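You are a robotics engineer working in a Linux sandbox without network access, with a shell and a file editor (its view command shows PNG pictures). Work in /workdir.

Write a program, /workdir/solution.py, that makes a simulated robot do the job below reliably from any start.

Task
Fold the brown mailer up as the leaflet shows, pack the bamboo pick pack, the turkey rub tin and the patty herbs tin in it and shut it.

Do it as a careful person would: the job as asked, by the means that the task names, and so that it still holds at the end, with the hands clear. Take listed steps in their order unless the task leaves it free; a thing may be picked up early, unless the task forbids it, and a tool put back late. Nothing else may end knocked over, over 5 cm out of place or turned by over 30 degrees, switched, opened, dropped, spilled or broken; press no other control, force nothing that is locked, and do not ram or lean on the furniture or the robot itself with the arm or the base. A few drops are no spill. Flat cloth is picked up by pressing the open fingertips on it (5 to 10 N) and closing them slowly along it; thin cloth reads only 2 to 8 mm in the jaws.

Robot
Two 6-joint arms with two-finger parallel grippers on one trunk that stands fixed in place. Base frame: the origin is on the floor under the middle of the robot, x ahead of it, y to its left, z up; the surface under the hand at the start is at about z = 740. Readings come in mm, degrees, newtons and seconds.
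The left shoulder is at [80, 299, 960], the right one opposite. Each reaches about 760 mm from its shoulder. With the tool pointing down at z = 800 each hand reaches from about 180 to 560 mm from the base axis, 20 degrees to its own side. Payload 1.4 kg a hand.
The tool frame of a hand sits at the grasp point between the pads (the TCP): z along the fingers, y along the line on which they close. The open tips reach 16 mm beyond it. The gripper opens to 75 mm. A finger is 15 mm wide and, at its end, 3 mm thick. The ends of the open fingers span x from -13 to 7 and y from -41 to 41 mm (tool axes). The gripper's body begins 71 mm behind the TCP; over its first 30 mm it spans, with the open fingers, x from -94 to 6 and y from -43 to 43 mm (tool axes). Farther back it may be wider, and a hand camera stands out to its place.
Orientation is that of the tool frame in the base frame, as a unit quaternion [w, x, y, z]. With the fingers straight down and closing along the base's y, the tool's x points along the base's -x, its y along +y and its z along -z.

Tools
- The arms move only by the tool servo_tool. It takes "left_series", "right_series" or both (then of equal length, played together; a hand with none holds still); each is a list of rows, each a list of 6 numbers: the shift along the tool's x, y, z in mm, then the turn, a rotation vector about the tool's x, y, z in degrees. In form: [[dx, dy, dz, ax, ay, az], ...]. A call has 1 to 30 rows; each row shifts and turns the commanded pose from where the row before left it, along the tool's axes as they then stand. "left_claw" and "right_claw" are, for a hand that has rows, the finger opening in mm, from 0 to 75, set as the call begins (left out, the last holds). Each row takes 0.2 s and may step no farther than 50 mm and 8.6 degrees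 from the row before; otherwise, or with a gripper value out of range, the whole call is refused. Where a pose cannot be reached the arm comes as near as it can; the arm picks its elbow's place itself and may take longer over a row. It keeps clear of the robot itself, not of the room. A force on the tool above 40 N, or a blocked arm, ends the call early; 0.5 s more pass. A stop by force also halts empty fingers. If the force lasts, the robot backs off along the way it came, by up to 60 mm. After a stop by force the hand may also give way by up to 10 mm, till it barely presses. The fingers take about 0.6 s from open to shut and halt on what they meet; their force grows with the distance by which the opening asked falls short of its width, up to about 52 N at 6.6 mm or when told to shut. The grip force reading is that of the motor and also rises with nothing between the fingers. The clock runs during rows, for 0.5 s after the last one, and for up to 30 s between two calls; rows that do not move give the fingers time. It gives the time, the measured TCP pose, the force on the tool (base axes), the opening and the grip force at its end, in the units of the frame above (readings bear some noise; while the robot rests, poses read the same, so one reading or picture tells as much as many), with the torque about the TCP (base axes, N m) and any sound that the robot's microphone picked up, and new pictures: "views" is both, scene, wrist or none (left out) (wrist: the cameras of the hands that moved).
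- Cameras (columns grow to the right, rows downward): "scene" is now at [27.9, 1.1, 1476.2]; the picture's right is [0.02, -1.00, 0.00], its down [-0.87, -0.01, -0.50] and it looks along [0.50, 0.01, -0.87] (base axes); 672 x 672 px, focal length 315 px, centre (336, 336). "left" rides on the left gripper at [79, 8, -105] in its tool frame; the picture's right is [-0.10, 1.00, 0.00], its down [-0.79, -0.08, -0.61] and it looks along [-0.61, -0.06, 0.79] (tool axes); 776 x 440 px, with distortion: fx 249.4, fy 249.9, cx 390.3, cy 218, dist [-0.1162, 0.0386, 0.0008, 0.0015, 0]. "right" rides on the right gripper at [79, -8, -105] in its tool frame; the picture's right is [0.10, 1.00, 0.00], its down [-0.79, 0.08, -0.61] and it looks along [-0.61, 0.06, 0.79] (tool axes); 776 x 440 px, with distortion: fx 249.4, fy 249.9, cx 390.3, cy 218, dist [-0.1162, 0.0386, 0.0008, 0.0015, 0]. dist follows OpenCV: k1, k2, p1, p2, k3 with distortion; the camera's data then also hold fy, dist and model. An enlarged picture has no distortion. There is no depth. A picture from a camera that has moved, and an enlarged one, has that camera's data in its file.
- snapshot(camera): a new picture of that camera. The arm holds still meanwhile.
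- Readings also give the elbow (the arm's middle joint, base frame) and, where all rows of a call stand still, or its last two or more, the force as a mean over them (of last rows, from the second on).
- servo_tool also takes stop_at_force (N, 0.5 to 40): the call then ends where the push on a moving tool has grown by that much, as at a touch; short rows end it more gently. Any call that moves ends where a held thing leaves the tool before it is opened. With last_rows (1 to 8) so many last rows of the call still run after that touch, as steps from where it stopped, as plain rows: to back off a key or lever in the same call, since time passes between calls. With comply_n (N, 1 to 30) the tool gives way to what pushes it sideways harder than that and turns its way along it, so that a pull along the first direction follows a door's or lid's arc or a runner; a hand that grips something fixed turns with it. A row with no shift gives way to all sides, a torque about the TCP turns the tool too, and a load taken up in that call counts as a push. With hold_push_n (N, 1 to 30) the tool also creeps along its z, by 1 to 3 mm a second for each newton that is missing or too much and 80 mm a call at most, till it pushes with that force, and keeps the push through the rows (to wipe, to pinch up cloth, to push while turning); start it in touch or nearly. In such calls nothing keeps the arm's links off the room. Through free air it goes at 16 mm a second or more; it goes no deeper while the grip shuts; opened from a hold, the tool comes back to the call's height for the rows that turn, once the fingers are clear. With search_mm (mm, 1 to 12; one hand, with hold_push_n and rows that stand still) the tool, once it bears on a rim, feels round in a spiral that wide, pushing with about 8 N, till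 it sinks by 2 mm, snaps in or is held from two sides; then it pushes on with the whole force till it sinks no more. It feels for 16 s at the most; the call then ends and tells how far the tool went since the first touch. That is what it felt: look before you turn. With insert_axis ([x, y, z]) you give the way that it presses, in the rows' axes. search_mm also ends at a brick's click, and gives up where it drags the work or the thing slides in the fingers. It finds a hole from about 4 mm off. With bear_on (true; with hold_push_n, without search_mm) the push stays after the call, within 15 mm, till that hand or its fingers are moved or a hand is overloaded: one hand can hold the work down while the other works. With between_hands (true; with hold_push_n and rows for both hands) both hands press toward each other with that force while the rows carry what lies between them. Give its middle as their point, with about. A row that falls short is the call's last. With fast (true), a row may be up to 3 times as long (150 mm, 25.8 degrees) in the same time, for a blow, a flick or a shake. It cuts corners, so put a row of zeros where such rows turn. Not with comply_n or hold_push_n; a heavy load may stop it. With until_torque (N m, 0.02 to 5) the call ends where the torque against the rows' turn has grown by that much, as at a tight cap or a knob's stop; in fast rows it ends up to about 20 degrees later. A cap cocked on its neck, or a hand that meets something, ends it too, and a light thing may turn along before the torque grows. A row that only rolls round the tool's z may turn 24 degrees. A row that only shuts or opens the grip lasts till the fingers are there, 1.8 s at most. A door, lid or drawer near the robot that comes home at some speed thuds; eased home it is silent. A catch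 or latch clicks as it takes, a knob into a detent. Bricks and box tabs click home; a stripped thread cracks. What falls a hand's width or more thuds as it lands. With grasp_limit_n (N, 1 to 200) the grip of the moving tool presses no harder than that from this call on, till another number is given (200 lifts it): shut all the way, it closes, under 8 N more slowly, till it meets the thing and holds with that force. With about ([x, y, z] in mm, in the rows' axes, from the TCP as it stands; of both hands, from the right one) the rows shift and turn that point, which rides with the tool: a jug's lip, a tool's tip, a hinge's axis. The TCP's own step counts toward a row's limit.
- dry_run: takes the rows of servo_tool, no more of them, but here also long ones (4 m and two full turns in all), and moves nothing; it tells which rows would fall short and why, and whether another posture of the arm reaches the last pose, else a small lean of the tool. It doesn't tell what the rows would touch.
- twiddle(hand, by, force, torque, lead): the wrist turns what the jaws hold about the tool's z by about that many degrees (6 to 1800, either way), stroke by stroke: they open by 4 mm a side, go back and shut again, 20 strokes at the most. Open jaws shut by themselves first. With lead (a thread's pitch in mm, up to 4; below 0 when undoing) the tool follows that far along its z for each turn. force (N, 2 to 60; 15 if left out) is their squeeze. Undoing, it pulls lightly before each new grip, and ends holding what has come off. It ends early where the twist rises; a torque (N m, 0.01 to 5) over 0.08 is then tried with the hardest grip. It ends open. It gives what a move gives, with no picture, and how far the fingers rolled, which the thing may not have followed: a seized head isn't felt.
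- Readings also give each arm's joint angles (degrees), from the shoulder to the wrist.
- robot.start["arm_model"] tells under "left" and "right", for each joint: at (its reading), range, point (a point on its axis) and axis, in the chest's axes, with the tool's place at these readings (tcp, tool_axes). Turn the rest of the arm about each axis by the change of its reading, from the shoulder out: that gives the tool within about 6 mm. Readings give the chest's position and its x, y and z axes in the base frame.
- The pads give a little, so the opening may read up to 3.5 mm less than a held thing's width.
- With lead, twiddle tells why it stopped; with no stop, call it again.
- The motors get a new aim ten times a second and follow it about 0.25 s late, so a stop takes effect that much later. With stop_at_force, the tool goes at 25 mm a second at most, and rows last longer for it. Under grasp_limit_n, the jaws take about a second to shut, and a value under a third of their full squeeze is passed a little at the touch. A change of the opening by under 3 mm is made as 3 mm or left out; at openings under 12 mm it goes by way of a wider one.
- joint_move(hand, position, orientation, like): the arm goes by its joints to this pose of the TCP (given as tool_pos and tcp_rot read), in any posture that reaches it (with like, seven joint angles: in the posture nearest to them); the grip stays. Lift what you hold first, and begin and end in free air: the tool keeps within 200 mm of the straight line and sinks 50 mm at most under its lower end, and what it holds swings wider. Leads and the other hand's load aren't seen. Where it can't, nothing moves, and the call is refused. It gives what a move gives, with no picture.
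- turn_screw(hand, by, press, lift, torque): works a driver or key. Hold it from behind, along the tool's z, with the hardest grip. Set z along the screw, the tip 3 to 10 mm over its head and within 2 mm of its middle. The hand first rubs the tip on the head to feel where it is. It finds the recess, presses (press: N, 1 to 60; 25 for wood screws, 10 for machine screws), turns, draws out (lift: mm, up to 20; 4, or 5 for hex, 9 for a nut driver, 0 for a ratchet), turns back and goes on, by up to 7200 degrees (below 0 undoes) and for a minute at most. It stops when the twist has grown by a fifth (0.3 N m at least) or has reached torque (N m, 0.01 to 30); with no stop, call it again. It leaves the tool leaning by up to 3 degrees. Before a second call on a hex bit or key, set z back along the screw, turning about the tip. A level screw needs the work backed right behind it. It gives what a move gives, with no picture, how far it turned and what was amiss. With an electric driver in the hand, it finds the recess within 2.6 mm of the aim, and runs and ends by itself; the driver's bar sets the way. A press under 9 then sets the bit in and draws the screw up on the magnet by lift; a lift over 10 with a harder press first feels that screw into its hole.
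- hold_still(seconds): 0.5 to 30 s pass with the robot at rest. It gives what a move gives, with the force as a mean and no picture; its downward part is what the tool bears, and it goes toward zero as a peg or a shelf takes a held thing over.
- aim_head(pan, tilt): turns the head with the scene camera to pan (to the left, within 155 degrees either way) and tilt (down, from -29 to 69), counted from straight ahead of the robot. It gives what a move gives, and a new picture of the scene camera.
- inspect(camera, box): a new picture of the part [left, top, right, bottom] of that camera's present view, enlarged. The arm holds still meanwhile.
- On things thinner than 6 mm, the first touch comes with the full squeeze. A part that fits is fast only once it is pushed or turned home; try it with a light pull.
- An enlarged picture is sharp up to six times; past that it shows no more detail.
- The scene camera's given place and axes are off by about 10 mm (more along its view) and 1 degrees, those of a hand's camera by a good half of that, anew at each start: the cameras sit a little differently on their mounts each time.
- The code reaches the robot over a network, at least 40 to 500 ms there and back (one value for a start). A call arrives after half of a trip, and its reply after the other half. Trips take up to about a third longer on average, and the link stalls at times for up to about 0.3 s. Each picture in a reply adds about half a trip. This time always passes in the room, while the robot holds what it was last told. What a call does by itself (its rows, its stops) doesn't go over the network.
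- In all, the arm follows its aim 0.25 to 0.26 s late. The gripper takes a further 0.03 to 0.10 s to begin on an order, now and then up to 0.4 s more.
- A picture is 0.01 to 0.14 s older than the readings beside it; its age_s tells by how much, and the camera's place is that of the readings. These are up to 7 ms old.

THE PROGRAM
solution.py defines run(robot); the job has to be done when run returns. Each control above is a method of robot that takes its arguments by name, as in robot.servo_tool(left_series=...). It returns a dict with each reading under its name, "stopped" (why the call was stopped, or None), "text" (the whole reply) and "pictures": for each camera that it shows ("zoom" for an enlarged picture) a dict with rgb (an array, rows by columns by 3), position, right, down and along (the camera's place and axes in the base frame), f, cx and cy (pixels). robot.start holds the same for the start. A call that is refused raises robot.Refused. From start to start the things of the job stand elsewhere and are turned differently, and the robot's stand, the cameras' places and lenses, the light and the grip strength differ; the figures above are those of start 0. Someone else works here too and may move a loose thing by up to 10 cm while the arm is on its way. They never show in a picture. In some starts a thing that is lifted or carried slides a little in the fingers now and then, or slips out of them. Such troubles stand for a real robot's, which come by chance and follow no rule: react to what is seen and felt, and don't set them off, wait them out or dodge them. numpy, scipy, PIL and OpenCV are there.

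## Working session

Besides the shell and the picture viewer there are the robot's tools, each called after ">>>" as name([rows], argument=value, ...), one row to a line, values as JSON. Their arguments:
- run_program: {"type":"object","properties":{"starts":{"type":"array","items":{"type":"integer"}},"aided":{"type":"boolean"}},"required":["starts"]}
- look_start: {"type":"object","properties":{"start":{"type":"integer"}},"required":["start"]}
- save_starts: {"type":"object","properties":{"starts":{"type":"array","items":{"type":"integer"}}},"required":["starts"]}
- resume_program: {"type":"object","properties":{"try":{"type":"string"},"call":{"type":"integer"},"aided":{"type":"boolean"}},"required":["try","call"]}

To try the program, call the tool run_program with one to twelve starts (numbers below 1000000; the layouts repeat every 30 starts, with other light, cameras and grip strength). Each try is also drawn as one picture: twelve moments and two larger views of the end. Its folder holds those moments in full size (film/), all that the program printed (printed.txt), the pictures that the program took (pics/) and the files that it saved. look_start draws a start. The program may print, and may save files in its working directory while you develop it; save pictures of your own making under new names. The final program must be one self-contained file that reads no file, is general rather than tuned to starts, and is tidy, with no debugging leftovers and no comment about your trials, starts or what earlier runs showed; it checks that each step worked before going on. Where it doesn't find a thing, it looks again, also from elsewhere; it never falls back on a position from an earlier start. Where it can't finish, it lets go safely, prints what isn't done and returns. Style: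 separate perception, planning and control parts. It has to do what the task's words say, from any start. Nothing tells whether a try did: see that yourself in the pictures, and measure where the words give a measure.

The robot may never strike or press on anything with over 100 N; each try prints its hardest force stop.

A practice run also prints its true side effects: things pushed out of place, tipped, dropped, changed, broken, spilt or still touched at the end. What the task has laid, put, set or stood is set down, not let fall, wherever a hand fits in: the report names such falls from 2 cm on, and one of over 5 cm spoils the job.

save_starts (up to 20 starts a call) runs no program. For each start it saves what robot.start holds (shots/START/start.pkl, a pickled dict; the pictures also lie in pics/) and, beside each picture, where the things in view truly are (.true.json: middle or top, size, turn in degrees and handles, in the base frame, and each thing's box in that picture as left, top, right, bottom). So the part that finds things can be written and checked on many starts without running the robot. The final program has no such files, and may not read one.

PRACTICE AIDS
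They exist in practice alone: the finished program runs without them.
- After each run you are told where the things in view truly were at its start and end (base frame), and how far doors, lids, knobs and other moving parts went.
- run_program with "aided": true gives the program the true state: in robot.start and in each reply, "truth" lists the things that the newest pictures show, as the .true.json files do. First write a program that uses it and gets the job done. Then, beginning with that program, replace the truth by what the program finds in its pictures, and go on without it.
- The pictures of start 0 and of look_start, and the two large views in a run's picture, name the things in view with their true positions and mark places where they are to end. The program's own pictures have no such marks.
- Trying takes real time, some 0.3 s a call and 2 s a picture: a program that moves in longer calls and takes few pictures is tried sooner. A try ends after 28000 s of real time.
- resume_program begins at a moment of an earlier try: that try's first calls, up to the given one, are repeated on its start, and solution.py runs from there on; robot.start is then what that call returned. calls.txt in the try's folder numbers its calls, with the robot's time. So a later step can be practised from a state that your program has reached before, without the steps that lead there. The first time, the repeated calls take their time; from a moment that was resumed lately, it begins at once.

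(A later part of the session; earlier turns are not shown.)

```bash
cd /workdir && wc -l src/*.py
```

```text
    19 src/00_head.py
   117 src/10_geometry.py
   115 src/20_mailer.py
    23 src/21_items.py
   139 src/22_arm.py
   112 src/30_camera.py
   185 src/32_blank.py
    63 src/34_table.py
   245 src/36_track.py
   108 src/40_plan.py
   151 src/42_table_plan.py
   196 src/44_folds.py
   195 src/50_control.py
   173 src/60_job.py
    75 src/62_prepare.py
   254 src/64_fold.py
    91 src/66_pack.py
   104 src/68_shut.py
    49 src/70_run.py
  2414 total
```

```bash
cd /workdir && cat src/60_job.py src/62_prepare.py
```

```text
# ======================================================================================
# Control: the state of the job, and moves that several steps use
# ======================================================================================

class Job:
    """What is known of the work.  The holder is the hand that keeps the mailer still; `grips` names gripped panels."""

    def __init__(self, robot):
        self.rig = Rig(robot)
        self.mailer = self.seen = self.layout = self.holder = None
        self.grips, self.seats, self.places = {}, {}, {}
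        self.latched = set()

    # -- looking --

    def look(self):
        """Corrects what is expected of the mailer by pictures of all cameras.  If they disagree with it, it looks wider."""
        rig, expected = self.rig, self.mailer
        held = {hand: panel for hand, panel in self.grips.items() if panel in PANELS}
        for hand, panel in held.items():
            if rig.opening(hand) < 1:
                raise Trouble(f"the panel '{panel}' has slipped from the {hand} hand")
        holds = [(panel, rig.point(hand, PADS), self.seats[hand]) for hand, panel in held.items()]
        sights = [rig.sight(rig.view(hand)) for hand in HANDS]
        for reach, doubt in ((30, 3), (110, 3), (60, 30)):
            scene = rig.sight(rig.close_view(expected.point("floor", 0, 40, 40), 270 + reach))
            doubts = {crease: 0.3 if crease in self.latched else doubt for crease in CREASES}
            mailer, agreement = Tracker(expected, self.seen, doubts, sights + [scene], holds).locate(reach)
            if agreement > 0.6:
                self.mailer = self.seen = mailer
                for hand in held:
                    self._note_seat(hand)
                return
        raise Trouble("the mailer is not seen as it should be")

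    def _note_seat(self, hand):
        """Notes where on the flat blank a hand grips."""
        pads = carry(inverse(self.mailer.frame(self.grips[hand])), self.rig.point(hand, PADS))
        self.seats[hand] = pads * [1, 1, 0] + [0, 0, CARD / 2]

    def expect(self, angles):
        self.mailer = self.mailer.folded(angles)

    def find_blank(self):
        """Finds the flat blank.  Gives the picture that shows it."""
        rig = self.rig
        for _ in range(3):
            rough = find_blank(rig.look_over())
            if rough is not None:
                view = rig.close_view(carry(rough, BLANK_PIVOT), 290)
                sighting = fit_blank(view, rough)
                if sighting is not None:
                    self.mailer = self.seen = Mailer(levelled(view.camera @ sighting))
                    return view
        raise Trouble("the flat mailer was not found")

    def find_items(self, items):
        """Finds items on the table; where the head camera doesn't see one, the hands look for it."""
        rig, found = self.rig, {}

        def search(view):
            for item in items:
                sighting = find_item(view, item)
                if sighting is not None and sighting[1] > found.get(item, (None, 0.5))[1]:
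                    found[item] = sighting
            return len(found) == len(items)

        spots = [(self.places[item][:3, 3], 190) for item in items if item in self.places]
        spots += [((470, y, TABLE_Z), 300) for y in (310, -310, 0)]
        lookouts = [(hand, y) for y in (380, 150) for hand in HANDS]
        if not any(search(rig.close_view(*spot)) for spot in spots) and \
                not any(search(self._view_from_above(*lookout)) for lookout in lookouts):
            raise Trouble(" and ".join(item.name for item in items if item not in found) + " not found")
        self.places.update({item: place for item, (place, _) in found.items()})

    def _view_from_above(self, hand, y):
        self.rig.swing({hand: tool_at([360, outward(hand) * y, 1000], hand_turn(0, 0))})
        view = self.rig.view(hand)
        self.park(hand)
        return view

    # -- free moves --

    def park(self, *hands):
        self.rig.swing({hand: parked(hand) for hand in hands})

    def stand_by(self, hand):
        self.rig.swing({hand: beside(self.mailer, hand)})

    def let_go(self, hand, opening=30):
        """Takes the force off a hand, opens it if it grips, and draws it back along its fingers."""
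        rig, tool = self.rig, self.rig.tool(hand)
        if self.holder == hand:
            self.holder = None
        self.work(hand, tool)
        if self.grips.pop(hand, None):
            self.work(hand, tool, claw=opening, grasp_limit_n=200, wait=2)
        else:
            tool = raised(tool, 15)
        self.work(hand, tool, backed_off(tool, 75), speed=150)

    def hover(self, slides):
        """Brings the shut fingers over the starts of their slides."""
        self.rig.swing({hand: raised(slide.aim(0).tool, 45) for hand, slide in slides.items()}, claws=dict.fromkeys(slides, 0))

    def slide(self, slides, press=3.5):
        """Presses the shut fingers on a thing and slides it over the table."""
        rig = self.rig
        rig.follow({hand: [raised(slide.aim(0).tool, 7)] for hand, slide in slides.items()}, speed=80)
        rig.follow({hand: [raised(slide.aim(0).tool, -3), slide.aim(0, press)] for hand, slide in slides.items()}, speed=35)
        rig.follow({hand: [slide.aim(share, press, 0.55 * press) for share in (0.02, 0.25, 0.5, 0.75, 1)]
                    for hand, slide in slides.items()}, speed=80)
        for _ in range(5):
            ends = {hand: rig.goal[hand] for hand in slides}
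            misses = {hand: (end.place() - rig.point(hand, end.point)) * [1, 1, 0] for hand, end in ends.items()}
            if max(np.linalg.norm(miss) for miss in misses.values()) < 5:
                break
            rig.follow({hand: [Aim(end.tool, end.force + np.clip(0.09 * misses[hand], -1.2, 1.2), end.point)]
                        for hand, end in ends.items()}, speed=40)
        rig.follow({hand: [Aim(rig.tool(hand), press * DOWN, rig.goal[hand].point), rig.tool(hand), raised(rig.tool(hand), 50)]
                    for hand in slides})

    # -- one hand holds the mailer, the other works on it --

    def hold(self, hand, panel, spot, leaning, force=18.0):
        """Presses a panel on the table."""
        rig = self.rig

        def above():
            place = self.mailer.point(panel, side_of(hand) * spot[0], spot[1], CARD)
            return touch(place, attitude(self.mailer, hand, *leaning), DOWN)

        rig.swing({hand: raised(backed_off(above().tool, 70), 15)}, claws={hand: 0})
        self.look()
        aim = above()
        rig.line(hand, raised(aim.tool, 8), speed=90)
        rig.line(hand, raised(aim.tool, -3), speed=35)
        force = min(force, rig.strongest(hand, DOWN, aim.point))
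        self.holder = hand
        self.work(hand, Aim(rig.tool(hand), force * DOWN, aim.point), speed=90)
        self.look()

    def work(self, hand, *aims, claw=None, **options):
        """Moves a hand through aims, while the holder takes its push."""
        paths = {hand: [aim if isinstance(aim, Aim) else Aim(aim) for aim in aims]}
        if self.holder == other(hand):
            held = self.rig.goal[self.holder]
            if self.grips.get(self.holder) == "lid":
                paths[self.holder] = [Aim(held.tool, 5 * DOWN, held.point).against(aim) for aim in paths[hand]]
            else:
                paths[self.holder] = [Aim(held.tool, [*(-0.55 * aim.force[:2]), held.force[2]], held.point)
                                      for aim in paths[hand]]
        self.rig.follow(paths, claws=None if claw is None else {hand: claw}, **options)

    def pinch(self, hand, aim, panel, force=200, layers=1):
        """Shuts the fingers on a panel and checks that they have it."""
        self.grips[hand] = panel
        self.work(hand, aim, claw=0, grasp_limit_n=force, wait=4)
        if abs(self.rig.opening(hand) - layers * CARD + 0.5) > 1.5 * layers:
            raise Trouble(f"the {hand} hand missed the panel '{panel}'")
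        self._note_seat(hand)

    def push_through(self, sweep, end, speed=80):
        """Brings the shut fingers to a panel and folds it to an angle.  Gives the force that this took."""
        rig, hand, start = self.rig, sweep.hand, sweep.start
        ready = sweep.aim(start, gap=16)
        rig.swing({hand: backed_off(ready.tool, 50)}, claws={hand: 0})
        self.work(hand, ready, sweep.aim(start, gap=2), speed=90)
        angles = np.linspace(start, end, int((end - start) / 12) + 2)[1:]
        self.work(hand, *[sweep.aim(angle, sweep.force(angle)) for angle in angles], speed=speed)
        return sweep.force(end)


# ======================================================================================
# Steps: getting ready
# ======================================================================================

def calibrate(job):
    """Shows the blank to all cameras, to learn where the hands and the cameras truly are."""
    rig = job.rig
    job.park(*HANDS)
    job.find_blank()
    place, views = job.mailer.place, []
    for hand in HANDS:
        for goal in calibration_poses(hand, place):
            if rig.arms[hand].ease(goal) > 2:
                rig.swing({hand: goal}, claws={hand: WIDE_OPEN})
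                views.append(rig.view(hand))
        job.park(hand)
    scene = job.find_blank()
    if apart(job.mailer.place, place) > 5:
        raise Trouble("the mailer was moved meanwhile")
    sightings = rig.calibration.add_round(job.mailer.place, scene, views)
    rig.models_changed()
    job.mailer = Mailer(on_table(*rig.calibration.places[-1]))
    if sightings < 3:
        raise Trouble("a hand camera did not see the mailer")


def survey(job):
    job.park(*HANDS)
    job.find_blank()
    job.find_items(ITEMS)
    job.layout = Layout(Table(job.rig.overview, job.mailer.place, job.places), job.rig.arms)


def stow(job, item, obstacles):
    """Slides an item to a spot beside the work."""
    hand, spot = hand_for(job.places[item]), job.layout.stowage(item, job.places, obstacles)
    job.hover({hand: item_slide(job.rig.arms[hand], item, job.places[item], spot)})
    if item_in_view(job, hand, item) < 15:
        job.slide({hand: item_slide(job.rig.arms[hand], item, job.places[item], spot)})
        job.places[item] = pose(spot)
    job.park(hand)
    job.find_items([item])


def item_in_view(job, hand, item):
    """Looks at an item with the hand that is over it.  Gives how far it lies from where it was thought to be."""
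    sighting = find_item(job.rig.view(hand), item)
    if sighting is None:
        return np.inf
    known, job.places[item] = job.places[item], sighting[0]
    return np.linalg.norm(known[:3, 3] - sighting[0][:3, 3])


def make_room(job):
    """Clears the items out of the way and turns the blank so that its front wall is next to the robot."""
    layout = job.layout
    job.park(*HANDS)
    for _ in range(16):
        job.find_blank()
        place = job.mailer.place
        in_the_way = [item for item in ITEMS if not layout.is_stowed(item, job.places)]
        if in_the_way:
            stow(job, max(in_the_way, key=lambda item: abs(job.places[item][1, 3])), carry(place, BORDER))
        elif not layout.is_laid_ready(place):
            goal = layout.next_blank_place(place, job.places)
            job.hover(blank_slides(job.rig.arms, place, goal))
            job.look()
            if apart(job.mailer.place, place) < 15:
                job.slide(blank_slides(job.rig.arms, place, goal))
            job.park(*HANDS)
        else:
            return
    raise Trouble("the mailer could not be laid ready")
```

```bash
cd /workdir && cat src/64_fold.py src/44_folds.py
```

```text
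# ======================================================================================
# Steps: the back and front walls
#
# A crease springs back by some 65 degrees, so each is folded that much too far, or held till it is locked.
# ======================================================================================

def pry_wing(job):
    """Lifts the left wing off the table, so that a finger gets under it."""
    rig, hand = job.rig, "left"
    pry, press, lift, angle = Pry(job.mailer, hand, "wing-", "wing-", (141.8, 184), 27), 5.0, 2.2, 45
    rig.swing({hand: backed_off(pry.aim(0, (-9, 0, 15)).tool, 30)}, claws={hand: pry.OPENING})
    job.work(hand, pry.aim(0, (-9, 0, 6)), speed=90)
    rig.settle(hand, within=2)
    job.work(hand, pry.aim(0, (-8, 0, -3)), pry.aim(0, (3, 0, -3)), speed=40)
    rig.trim[hand][:] = 0
    job.work(hand, pry.aim(0, pry.offset_of(rig.tool(hand)) + [0.3 * press, 0, -0.6], press, -3), speed=60)
    offset = pry.offset_of(rig.tool(hand))
    job.work(hand, *[pry.aim(step, offset, press, lift * min(step / 12, 1)) for step in np.linspace(0, angle, 7)[1:]], speed=70)
    job.work(hand, pry.aim(0.7 * angle, offset, 0.6 * press), pry.aim(0.6 * angle, (-15, offset[1], 0)), speed=90)
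    job.expect({"wing-": 18})


def take_flat_wing(job):
    """The left hand takes the left wing of the flat blank, while the right one holds the lid down."""
    rig, hand = job.rig, "left"
    job.hold("right", "lid", (40, 150), (15, 25, 45))
    for _ in range(4):
        pry_wing(job)
        job.look()
        if job.mailer.angles["wing-"] > 10:
            break
        job.work(hand, raised(rig.goal[hand].tool, 30))
    else:
        raise Trouble("the wing could not be lifted")
    scoop, out = wing_grip(job.mailer, 0, 42, 20, depth=26), job.mailer.direction("floor", -1, 0, 0)
    job.work(hand, raised(shifted(scoop.tool, 45 * out), 8), claw=50)
    job.work(hand, shifted(scoop.tool, 28 * out))
    rig.settle(hand, within=2)
    job.work(hand, scoop, speed=50)
    job.expect({"wing-": 42})
    job.pinch(hand, scoop, "wing-", force=20)
    job.let_go("right")


def raise_back_wall(job):
    """The left hand rolls the lid and the back wall over the floor by the wing."""
    rig, hand = job.rig, "left"
    job.hold("right", "floor", (60, -25), (30, 32, 10))
    mailer = job.mailer
    job.work(hand, *[wing_grip(mailer, *state, push=2.2) for state in BACK_WALL_ROLL],
             wing_grip(mailer, 111, 0, -36, push=0.7, weight=3.5), speed=90)
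    job.expect({"back": 114, "wing-": 0})
    job.let_go("right")
    rig.line("right", shifted(rig.tool("right"), mailer.direction("floor", 230, np.clip(400 - mailer.place[0, 3], 0, 70), 30)), speed=200)


def overfold_back_wall(job):
    """The right hand presses the back wall far down, so that it stays upright; the left one bends the lid back."""
    rig = job.rig
    mailer = job.mailer.moved(job.layout.at(-5, -80, 11))
    job.work("left", wing_grip(mailer, 118, -3, -36, weight=4.2), wing_grip(mailer, 138, -13, -36, weight=3.3), speed=80)
    job.mailer = mailer.folded({"back": 136, "wing-": -8, "lid": 7})
    job.look()
    mailer, start = job.mailer, job.mailer.angles["back"]
    hold = WingHold(mailer, rig.tool("left"))
    rig.swing({"right": backed_off(back_press(mailer, start, gap=15).tool, 50)})
    job.work("right", back_press(mailer, start, gap=15), back_press(mailer, start), speed=90)
    force = min(28, rig.strongest("right", DOWN, TIP))
    rig.follow({"right": [back_press(mailer, *press) for press in ((142, 8), (148, 15), (153, force))],
                "left": [hold.aim(mailer, *state) for state in ((142, 3, -10, 2), (148, 0, -12, 1), (153, -4, -12, 0))]},
               speed=60, wait=15)
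    rig.follow({"right": [back_press(mailer, 153, force)], "left": [hold.aim(mailer, 153, -34, -6, push=-3)]}, speed=60)
    rig.follow({"right": [back_press(mailer, 148, 3), back_press(mailer, 132, gap=15)],
                "left": [hold.aim(mailer, 148, -22, -6, 1), hold.aim(mailer, 132, -10, -4, 1.5)]}, speed=90)
    rig.line("right", backed_off(rig.goal["right"].tool, 70), speed=200)
    job.stand_by("right")
    job.work("left", hold.aim(mailer, 112, -10, 0, 1), hold.aim(mailer, 98, -10, 4, 0.5))
    job.expect({"back": 98, "lid": -10, "wing-": 4})
    return hold


def offer_front_wall(job, hold):
    """The left hand rocks the mailer back, so that the front wall comes off the table; the right one takes it."""
    rig = job.rig
    mailer = job.mailer.moved(job.layout.at(10, -20, 27))
    job.work("left", hold.aim(mailer, 75, -10, 10, 1), hold.aim(mailer, 50, -10, 18, 1.5), speed=80)
    job.mailer = mailer.folded({"back": 73, "wing-": 18}).rocked(22)
    job.look()
    tilt = job.mailer.tilt()
    job.expect({"front": 40 - tilt})
    aim = wall_grip(job.mailer, "right")
    rig.swing({"right": backed_off(aim.tool, 60)}, claws={"right": 72})
    job.work("right", aim, speed=80)
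    job.pinch("right", aim, "front")
    tool = rig.tool("left")
    del job.grips["left"]
    job.work("left", tool, claw=30, wait=2)
    job.work("left", shifted(tool, job.mailer.direction("wing-", -50, 0, 0)), speed=150)
    job.park("left")


def raise_front_wall(job):
    tilt, mailer = job.mailer.tilt(), job.mailer.moved(job.layout.at(yaw=9))
    states = [(tilt, 40, 0), (tilt / 2, 50, 2), (0, 58, 3.5), (0, 80, 3.5), (0, 100, 3.5), (0, 80, 10)]
    job.work("right", *[wall_grip(mailer.rocked(rock).folded({"front": slope - rock}), "right", weight)
                        for rock, slope, weight in states], speed=70)
    job.mailer, job.holder = mailer.folded({"front": 80, "back": 85, "wing-": 10}), "right"
    job.look()


def fold_long_walls(job):
    job.look()
    take_flat_wing(job)
    raise_back_wall(job)
    offer_front_wall(job, overfold_back_wall(job))
    raise_front_wall(job)


# ======================================================================================
# Steps: the ears and the side walls, with one hand on the front wall
# ======================================================================================

def hold_front_wall(job, hand):
    """Makes a hand the holder, by the front wall; the other one lets go."""
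    rig = job.rig
    if job.holder == hand:
        return
    if job.holder is None:
        job.look()
    aim = wall_grip(job.mailer, hand)
    rig.swing({hand: raised(backed_off(aim.tool, 70), 10)}, claws={hand: 45})
    job.work(hand, aim, speed=90)
    rig.settle(hand, within=2)
    job.pinch(hand, aim, "front")
    former, job.holder = job.holder, hand
    rig.follow({hand: [wall_grip(job.mailer, hand, 5)], **({former: [rig.goal[former].tool]} if former else {})})
    if former:
        job.let_go(former, opening=35)
        job.stand_by(former)


def carry_to(job, place, front):
    """The holder slides the mailer to a place and sets the front wall's angle."""
    hand, before = job.holder, job.mailer
    job.mailer = before.moved(place).folded({"front": front})
    job.rig.line(hand, wall_grip(before, hand, 2), wall_grip(job.mailer, hand, 2), wall_grip(job.mailer, hand, 10), speed=60)
    job.look()


def fold_ear(job, hand, wall):
    rig, end, rest = job.rig, 155, 82
    sweep = ear_sweep(job.mailer.folded({"back": max(job.mailer.angles["back"], 76)}), hand, wall)
    force = job.push_through(sweep, end)
    for _ in range(3):
        lag = sweep.lag(end, rig.tool(hand))
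        if lag < 3:
            break
        force += min(lag, 15) * 0.13
        job.work(hand, sweep.aim(end, force), speed=80)
    clear = sweep.aim(rest, gap=12)
    job.work(hand, *[sweep.aim(rest + share * (end - rest), 0.6 * share * force) for share in (0.8, 0.6, 0.4, 0.2, 0)],
             clear, backed_off(clear.tool, 70), speed=120)
    job.expect({sweep.crease: rest})
    job.stand_by(hand)
    job.look()


def fold_ears(job, hand):
    hold_front_wall(job, other(hand))
    place = job.layout.at(yaw=9 * outward(hand))
    if apart(job.mailer.place, place) > 20:
        carry_to(job, place, 80)
    for wall in ("front", "back"):
        ear = f"{wall}_ear{SIDES[side_of(hand)]}"
        for _ in range(3):
            if job.mailer.angles[ear] < 65:
                fold_ear(job, hand, wall)
        if job.mailer.angles[ear] < 65:
            raise Trouble(f"the {hand} {wall} ear doesn't stay in")


def heel(job, tilt=45):
    """The holder heels the mailer over, so that the far side wall comes off the table by a finger's breadth."""
    rig, hand, lean = job.rig, job.holder, outward(job.holder)
    rig.line(hand, wall_grip(job.mailer.folded({"front": 80}), hand))
    mailer = job.mailer.folded({"front": 80}).moved(job.layout.at(-5, 40 * lean, -5 * lean))
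    rig.line(hand, *[heeling(mailer, hand, angle, 2.6 * min(angle / 15, 1)) for angle in np.linspace(0, tilt, 5)], speed=100)
    job.mailer = mailer.folded({"outer" + SIDES[lean]: 17, "front": 91}).moved(job.layout.at())
    rig.line(hand, *[heeling(mailer, hand, angle, 0.06 * max(angle - 20, 0)) for angle in np.linspace(tilt, 0, 5)[1:]],
             wall_grip(job.mailer.folded({"front": 80}), hand, 2), wall_grip(job.mailer, hand, 10), speed=100)
    job.look()


def pull_back_wall_up(job, hand):
    """Pulls the back wall upright by its ear: an ear that stands too high would keep the side wall from rolling in."""
    mailer, ear = job.mailer, "back_ear" + SIDES[side_of(hand)]
    aim, upright = ear_grip(mailer, hand), mailer.folded({"back": 92, ear: 88})
    job.rig.swing({hand: backed_off(aim.tool, 70)}, claws={hand: 40})
    job.work(hand, aim, speed=90)
    job.pinch(hand, aim, ear, force=20)
    job.work(hand, ear_grip(upright.folded({"back": (92 + mailer.angles["back"]) / 2}), hand, 1), ear_grip(upright, hand, 4), speed=60)
    del job.grips[hand]
    job.work(hand, ear_grip(upright, hand, 2), claw=30, grasp_limit_n=200, wait=3)
    job.work(hand, ear_grip(upright, hand), backed_off(ear_grip(upright, hand).tool, 70), speed=150)
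    job.mailer = upright.folded({"back": 86})
    job.stand_by(hand)
    job.look()


def roll_side_wall(job, hand):
    """Raises a side wall, rolls it over the ears and presses its tabs into their slots."""
    rig, roll = job.rig, Roll(job.mailer, hand)
    start = job.mailer.angles[roll.outer]
    rig.swing({hand: backed_off(roll.raising(start, gap=30).tool, 30)}, claws={hand: 0})
    job.work(hand, roll.raising(start, gap=25), roll.raising(start, gap=3), speed=90)
    job.work(hand, *[roll.raising(angle, 1.8 * min((angle - start) / 20, 1)) for angle in np.linspace(start, 90, 7)[1:]], speed=80)
    job.work(hand, roll.rolling(45), claw=WIDE_OPEN, wait=2)
    job.work(hand, *[roll.rolling(angle) for angle in (60, 75, 90, 105, 120, 130)], speed=60)
    job.work(hand, roll.straddling(30, 3), claw=40, speed=60, wait=2)
    job.work(hand, roll.straddling(24, 2), claw=25, speed=30, wait=1)
    job.work(hand, roll.straddling(30, -1), claw=0, speed=20, wait=5)
    latched = rig.heard("click")
    job.work(hand, roll.straddling(28), claw=0, grasp_limit_n=5, wait=3)
    for height, force in ((22, 9), (16, 14)):
        if not (latched or rig.heard("click")):
            job.work(hand, roll.straddling(height, force), wait=3)
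    latched = latched or rig.heard("click")
    job.work(hand, roll.straddling(22), claw=35, grasp_limit_n=200, wait=3)
    job.work(hand, backed_off(roll.straddling(22).tool, 20), roll.straddling(95), speed=150)
    locked = {kind + SIDES[roll.side]: angle for kind, angle in DOUBLE_WALL.items()}
    job.expect(locked)
    if latched:
        job.latched.update(locked)
        job.seen = job.mailer
    job.stand_by(hand)
    job.look()
    if not latched:
        raise Trouble(f"the tabs of the {hand} side wall did not click home")


def fold_side(job, hand):
    hold_front_wall(job, other(hand))
    outer = "outer" + SIDES[side_of(hand)]
    for tilt in (45, 55):
        if job.mailer.angles[outer] < 10:
            job.park(hand)
            heel(job, tilt)
    if job.mailer.angles[outer] < 10:
        raise Trouble(f"the {hand} side wall doesn't come off the table")
    if job.mailer.angles["back"] < 85:
        pull_back_wall_up(job, hand)
    roll_side_wall(job, hand)


# ======================================================================================
# Planning: the folds
# ======================================================================================

class Pry:
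    """Lifting a flap that lies flat, by the friction of one open finger on its cut edge."""

    OPENING = 30.0

    def __init__(self, mailer, hand, crease, panel, edge, back):
        self.mailer, self.crease, self.panel = mailer, crease, panel
        self.side = side_of(hand)
        self.edge = np.array([self.side * edge[0], edge[1], 1.0])
        self.radius = edge[0] - abs(PANELS[crease].pivot[0])
        self.rotation = attitude(mailer, hand, 14, back, 90)
        self.corner = np.array([6.0 if back > 3 else 0.0, -self.side * self.OPENING / 2, TIP[2] + 1])

    def aim(self, angle, offset, press=0.0, lift=0.0):
        """The finger at an offset (inward, backward, up) from the edge, pressing on it and lifting it."""
        state = self.mailer.folded({self.crease: angle})
        place = state.point(self.panel, *(self.edge + np.array(offset) * [-self.side, 1, 1]))
        return Aim(tool_at(place, self.rotation, self.corner),
                   state.direction(self.panel, -self.side * press, 0, lift), self.corner)

    def offset_of(self, tool, angle=0.0):
        frame = self.mailer.folded({self.crease: angle}).frame(self.panel)
        return (carry(inverse(frame) @ tool, self.corner) - self.edge) * [-self.side, 1, 1]


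BACK_WALL_ROLL = [(15, 42, 12), (30, 40, 2), (45, 35, -10), (60, 28, -20), (75, 20, -28), (90, 10, -33), (102, 3, -36)]


def wing_grip(mailer, back, wing, heading, push=0.0, weight=0.0, depth=30):
    """The left hand on the left wing, with the back wall at an angle."""
    state = mailer.folded({"back": back, "lid": np.clip(back / 4, 0, 5), "wing-": wing})
    return grip(state, "wing-", (depth - 141.8, 182), heading, -1, state.direction("lid", 0, 0, push) + weight * DOWN)


class WingHold:
    """The left hand's grip on the left wing as it was seen, and the aims that put the mailer into other states."""

    def __init__(self, mailer, tool):
        self.seat = inverse(mailer.frame("wing-")) @ tool

    def aim(self, mailer, back, lid, wing, weight=0.0, push=0.0):
        state = mailer.folded({"back": back, "lid": lid, "wing-": wing})
        return Aim(state.frame("wing-") @ self.seat, state.direction("lid", 0, 0, push) + weight * DOWN)


def back_press(mailer, back, force=0.0, gap=0.0):
    """The right hand's shut fingers on the outside of the back wall, which already leans over the floor."""
    state = mailer.folded({"back": back})
    normal = state.direction("back", 0, 0, 1)
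    return touch(state.point("back", 62, 110, -gap), attitude(mailer, "right", 14, -2, 30), normal,
                 force * unit(normal + 2 * DOWN))


def wall_grip(mailer, hand, weight=0.0):
    """A hand on its own half of the front wall, leaning out of the other hand's way.  It bears on the crease."""
    side = side_of(hand)
    tool = grip(mailer, "front", (side * 54, -93), 90 + side * 30, -side).tool
    return Aim(tool, weight * DOWN, carry(inverse(tool), mailer.point("floor", side * 45, -HALF_DEPTH, 0)))


def heeling(mailer, hand, tilt, weight):
    """The hand on the front wall heels the mailer over and so folds the far side's crease against the table."""
    side = side_of(other(hand))
    state = mailer.heeled(side, tilt)
    tool = wall_grip(state, hand).tool
    return Aim(tool, weight * DOWN, carry(inverse(tool), state.point("outer" + SIDES[side], side * 155, 0, 0)))


class Sweep:
    """Folding a panel with the shut fingers on its outer face.

    `leanings` holds the hand's attitude for a few angles of the crease, `torques` what the crease takes (N mm).
    """

    def __init__(self, mailer, hand, crease, spot, leanings, torques, weight=0.0):
        self.mailer, self.hand, self.crease, self.weight = mailer, hand, crease, weight
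        self.spot = np.array([side_of(hand) * spot[0], spot[1]])
        self.leanings, self.torques = leanings, torques
        self.start = mailer.angles[crease]
        panel = PANELS[crease]
        self.radius = np.linalg.norm(np.cross(panel.axis, [*self.spot, CARD / 2] - panel.pivot))

    def aim(self, angle, force=0.0, gap=0.0):
        state = self.mailer.folded({self.crease: angle})
        normal = state.direction(self.crease, 0, 0, 1)
        rotation = attitude(self.mailer, self.hand, *between(self.leanings, angle))
        return touch(state.point(self.crease, *self.spot, -gap), rotation, normal,
                     force * normal + min(force, self.weight) * DOWN)

    def force(self, angle):
        """A crease that has been folded before gives easily up to the angle of that fold."""
        share = np.clip((angle - self.start) / (11 + 0.8 * max(self.start, 0)), 0, 1)
        return share * between(self.torques, angle)[0] / self.radius

    def lag(self, angle, tool):
        """By how many degrees the fingers are short of an angle."""
        aim, normal = self.aim(angle), self.mailer.folded({self.crease: angle}).direction(self.crease, 0, 0, 1)
        return np.degrees((carry(aim.tool, aim.point) - carry(tool, aim.point)) @ normal / self.radius)


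def ear_sweep(mailer, hand, wall):
    if wall == "front":
        spot, leanings = (139, -79), [(-15, 15, 36, 0), (45, 33, 25, 45), (100, 40, 12, 80), (170, 28, 0, 90)]
    else:
        spot, leanings = (139, 74), [(15, 54, -8, 100), (40, 54, 0, 100), (60, 54, 16, 95), (80, 46, 24, 60),
                                     (100, 38, 22, 20), (120, 32, 16, -10), (160, 28, 22, -10)]
    return Sweep(mailer, hand, f"{wall}_ear{SIDES[side_of(hand)]}", spot, leanings, [(0, 90)], 1.0 * (wall == "back"))


def ear_grip(mailer, hand, force=0.0):
    """The fingers on both faces of a back ear, by which the back wall is pulled upright."""
    side = side_of(hand)
    ear = "back_ear" + SIDES[side]
    tool = grip(mailer, ear, (side * 127, 92), -90 - side * 38, side).tool
    return Aim(tool, force * unit(mailer.direction("back", 0, -1, 1)))


class Roll:
    """Raising a side wall, rolling its inner wall over the ears, and pinching the two together."""

    OPENING = 75.0
    REACH = 22.0

    def __init__(self, mailer, hand):
        self.mailer, self.hand, self.side = mailer, hand, side_of(hand)
        self.outer, self.rim, self.inner = (kind + SIDES[self.side] for kind in ("outer", "rim", "inner"))
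        self.far_finger = np.array([0.0, self.side * (self.OPENING / 2 + 1.5), TIP[2]])

    def state(self, raised, rolled=0.0):
        rim = min(0.7 * rolled, 90)
        return self.mailer.folded({self.outer: raised, self.rim: rim, self.inner: rolled - rim})

    def raising(self, angle, force=0.0, gap=0.0):
        """The shut fingers under the end of the inner wall."""
        state, slope = self.state(angle), max(angle, 62.0)
        along = self.mailer.direction("floor", self.side * cos(slope), 0, sin(slope))
        normal = self.mailer.direction("floor", -self.side * sin(slope), 0, cos(slope))
        place = state.point(self.inner, self.side * 230.2, 0, 0) - self.REACH * along - gap * normal
        push = state.direction(self.inner, -self.side * np.tan(np.radians(max(slope - angle - 20, 0))), 0, 1)
        return touch(place, attitude(self.mailer, self.hand, *between([(45, 40, 10), (90, 25, 22)], angle), 90), normal,
                     force * push)

    def rolling(self, angle):
        """The far one of the open fingers on the inner wall.  It drags toward the wall's end, so that the rim folds."""
        state, lever = self.state(90, angle), between([(45, 26), (130, 42)], angle)[0]
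        rotation = attitude(self.mailer, self.hand, *between([(45, 10), (90, 0)], angle), 28, 90)
        return Aim(tool_at(state.point(self.inner, self.side * (168 + lever), 0, -1), rotation, self.far_finger),
                   125 / lever * state.direction(self.inner, self.side * 0.6, 0, 1), self.far_finger)

    def straddling(self, height, force=0.0):
        """The fingers on both sides of the double wall."""
        place = self.mailer.point("floor", self.side * 95, 0, height)
        return Aim(tool_at(place, attitude(self.mailer, self.hand, 0, 28, 90)), force * DOWN)


class LidHand:
    """A hand that lies level at a side edge of the lid, with one finger before the lid and one behind."""

    ALONG = 177.0
    SLANT = 20.0
    LEVER = 38.0

    def __init__(self, hand):
        self.side = side_of(hand)
        self.wing = "wing" + SIDES[self.side]

    def clamp(self, mailer, weight=0.0):
        """The fingers on both faces of the lid.  They bear on its hinge."""
        tool = grip(mailer, "lid", (self.side * 64, self.ALONG), 90 + (90 + self.SLANT) * self.side, self.side).tool
        return Aim(tool, weight * DOWN, carry(inverse(tool), mailer.point("lid", self.side * 45, 119.5, CARD / 2)))

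    def folding(self, mailer, angle, force=0.0, gap=0.0):
        """The front one of the wide open fingers on the outside of the wing."""
        state, finger = mailer.folded({self.wing: angle}), [0, self.side * (39 + 1.5 * cos(angle)), TIP[2]]
        place = state.point(self.wing, self.side * (WING_X + self.LEVER), self.ALONG, -gap)
        return Aim(tool_at(place, self.clamp(state).tool[:3, :3], finger), state.direction(self.wing, 0, 0, force), finger)

    def pinching(self, mailer):
        """The fingers closing on the wing and the lid; they push inward so that the wing doesn't wedge them out."""
        return Aim(self.clamp(mailer).tool, mailer.direction("lid", -self.side * 2.0, 0, 0))


def tuck_sweep(mailer):
    return Sweep(mailer, "left", "tuck", (25, 265), [(0, 35, 0, 0), (60, 35, 15, 0), (120, 30, 42, 0)], [(0, 250)])


def lid_press(mailer, force=0.0, gap=0.0):
    """The left hand's shut fingers on top of the lid, near its front edge."""
    normal = mailer.direction("lid", 0, 0, 1)
    return touch(mailer.point("lid", -10, 214, -gap), attitude(mailer, "left", 20, 8, 20), normal, force * normal)
```

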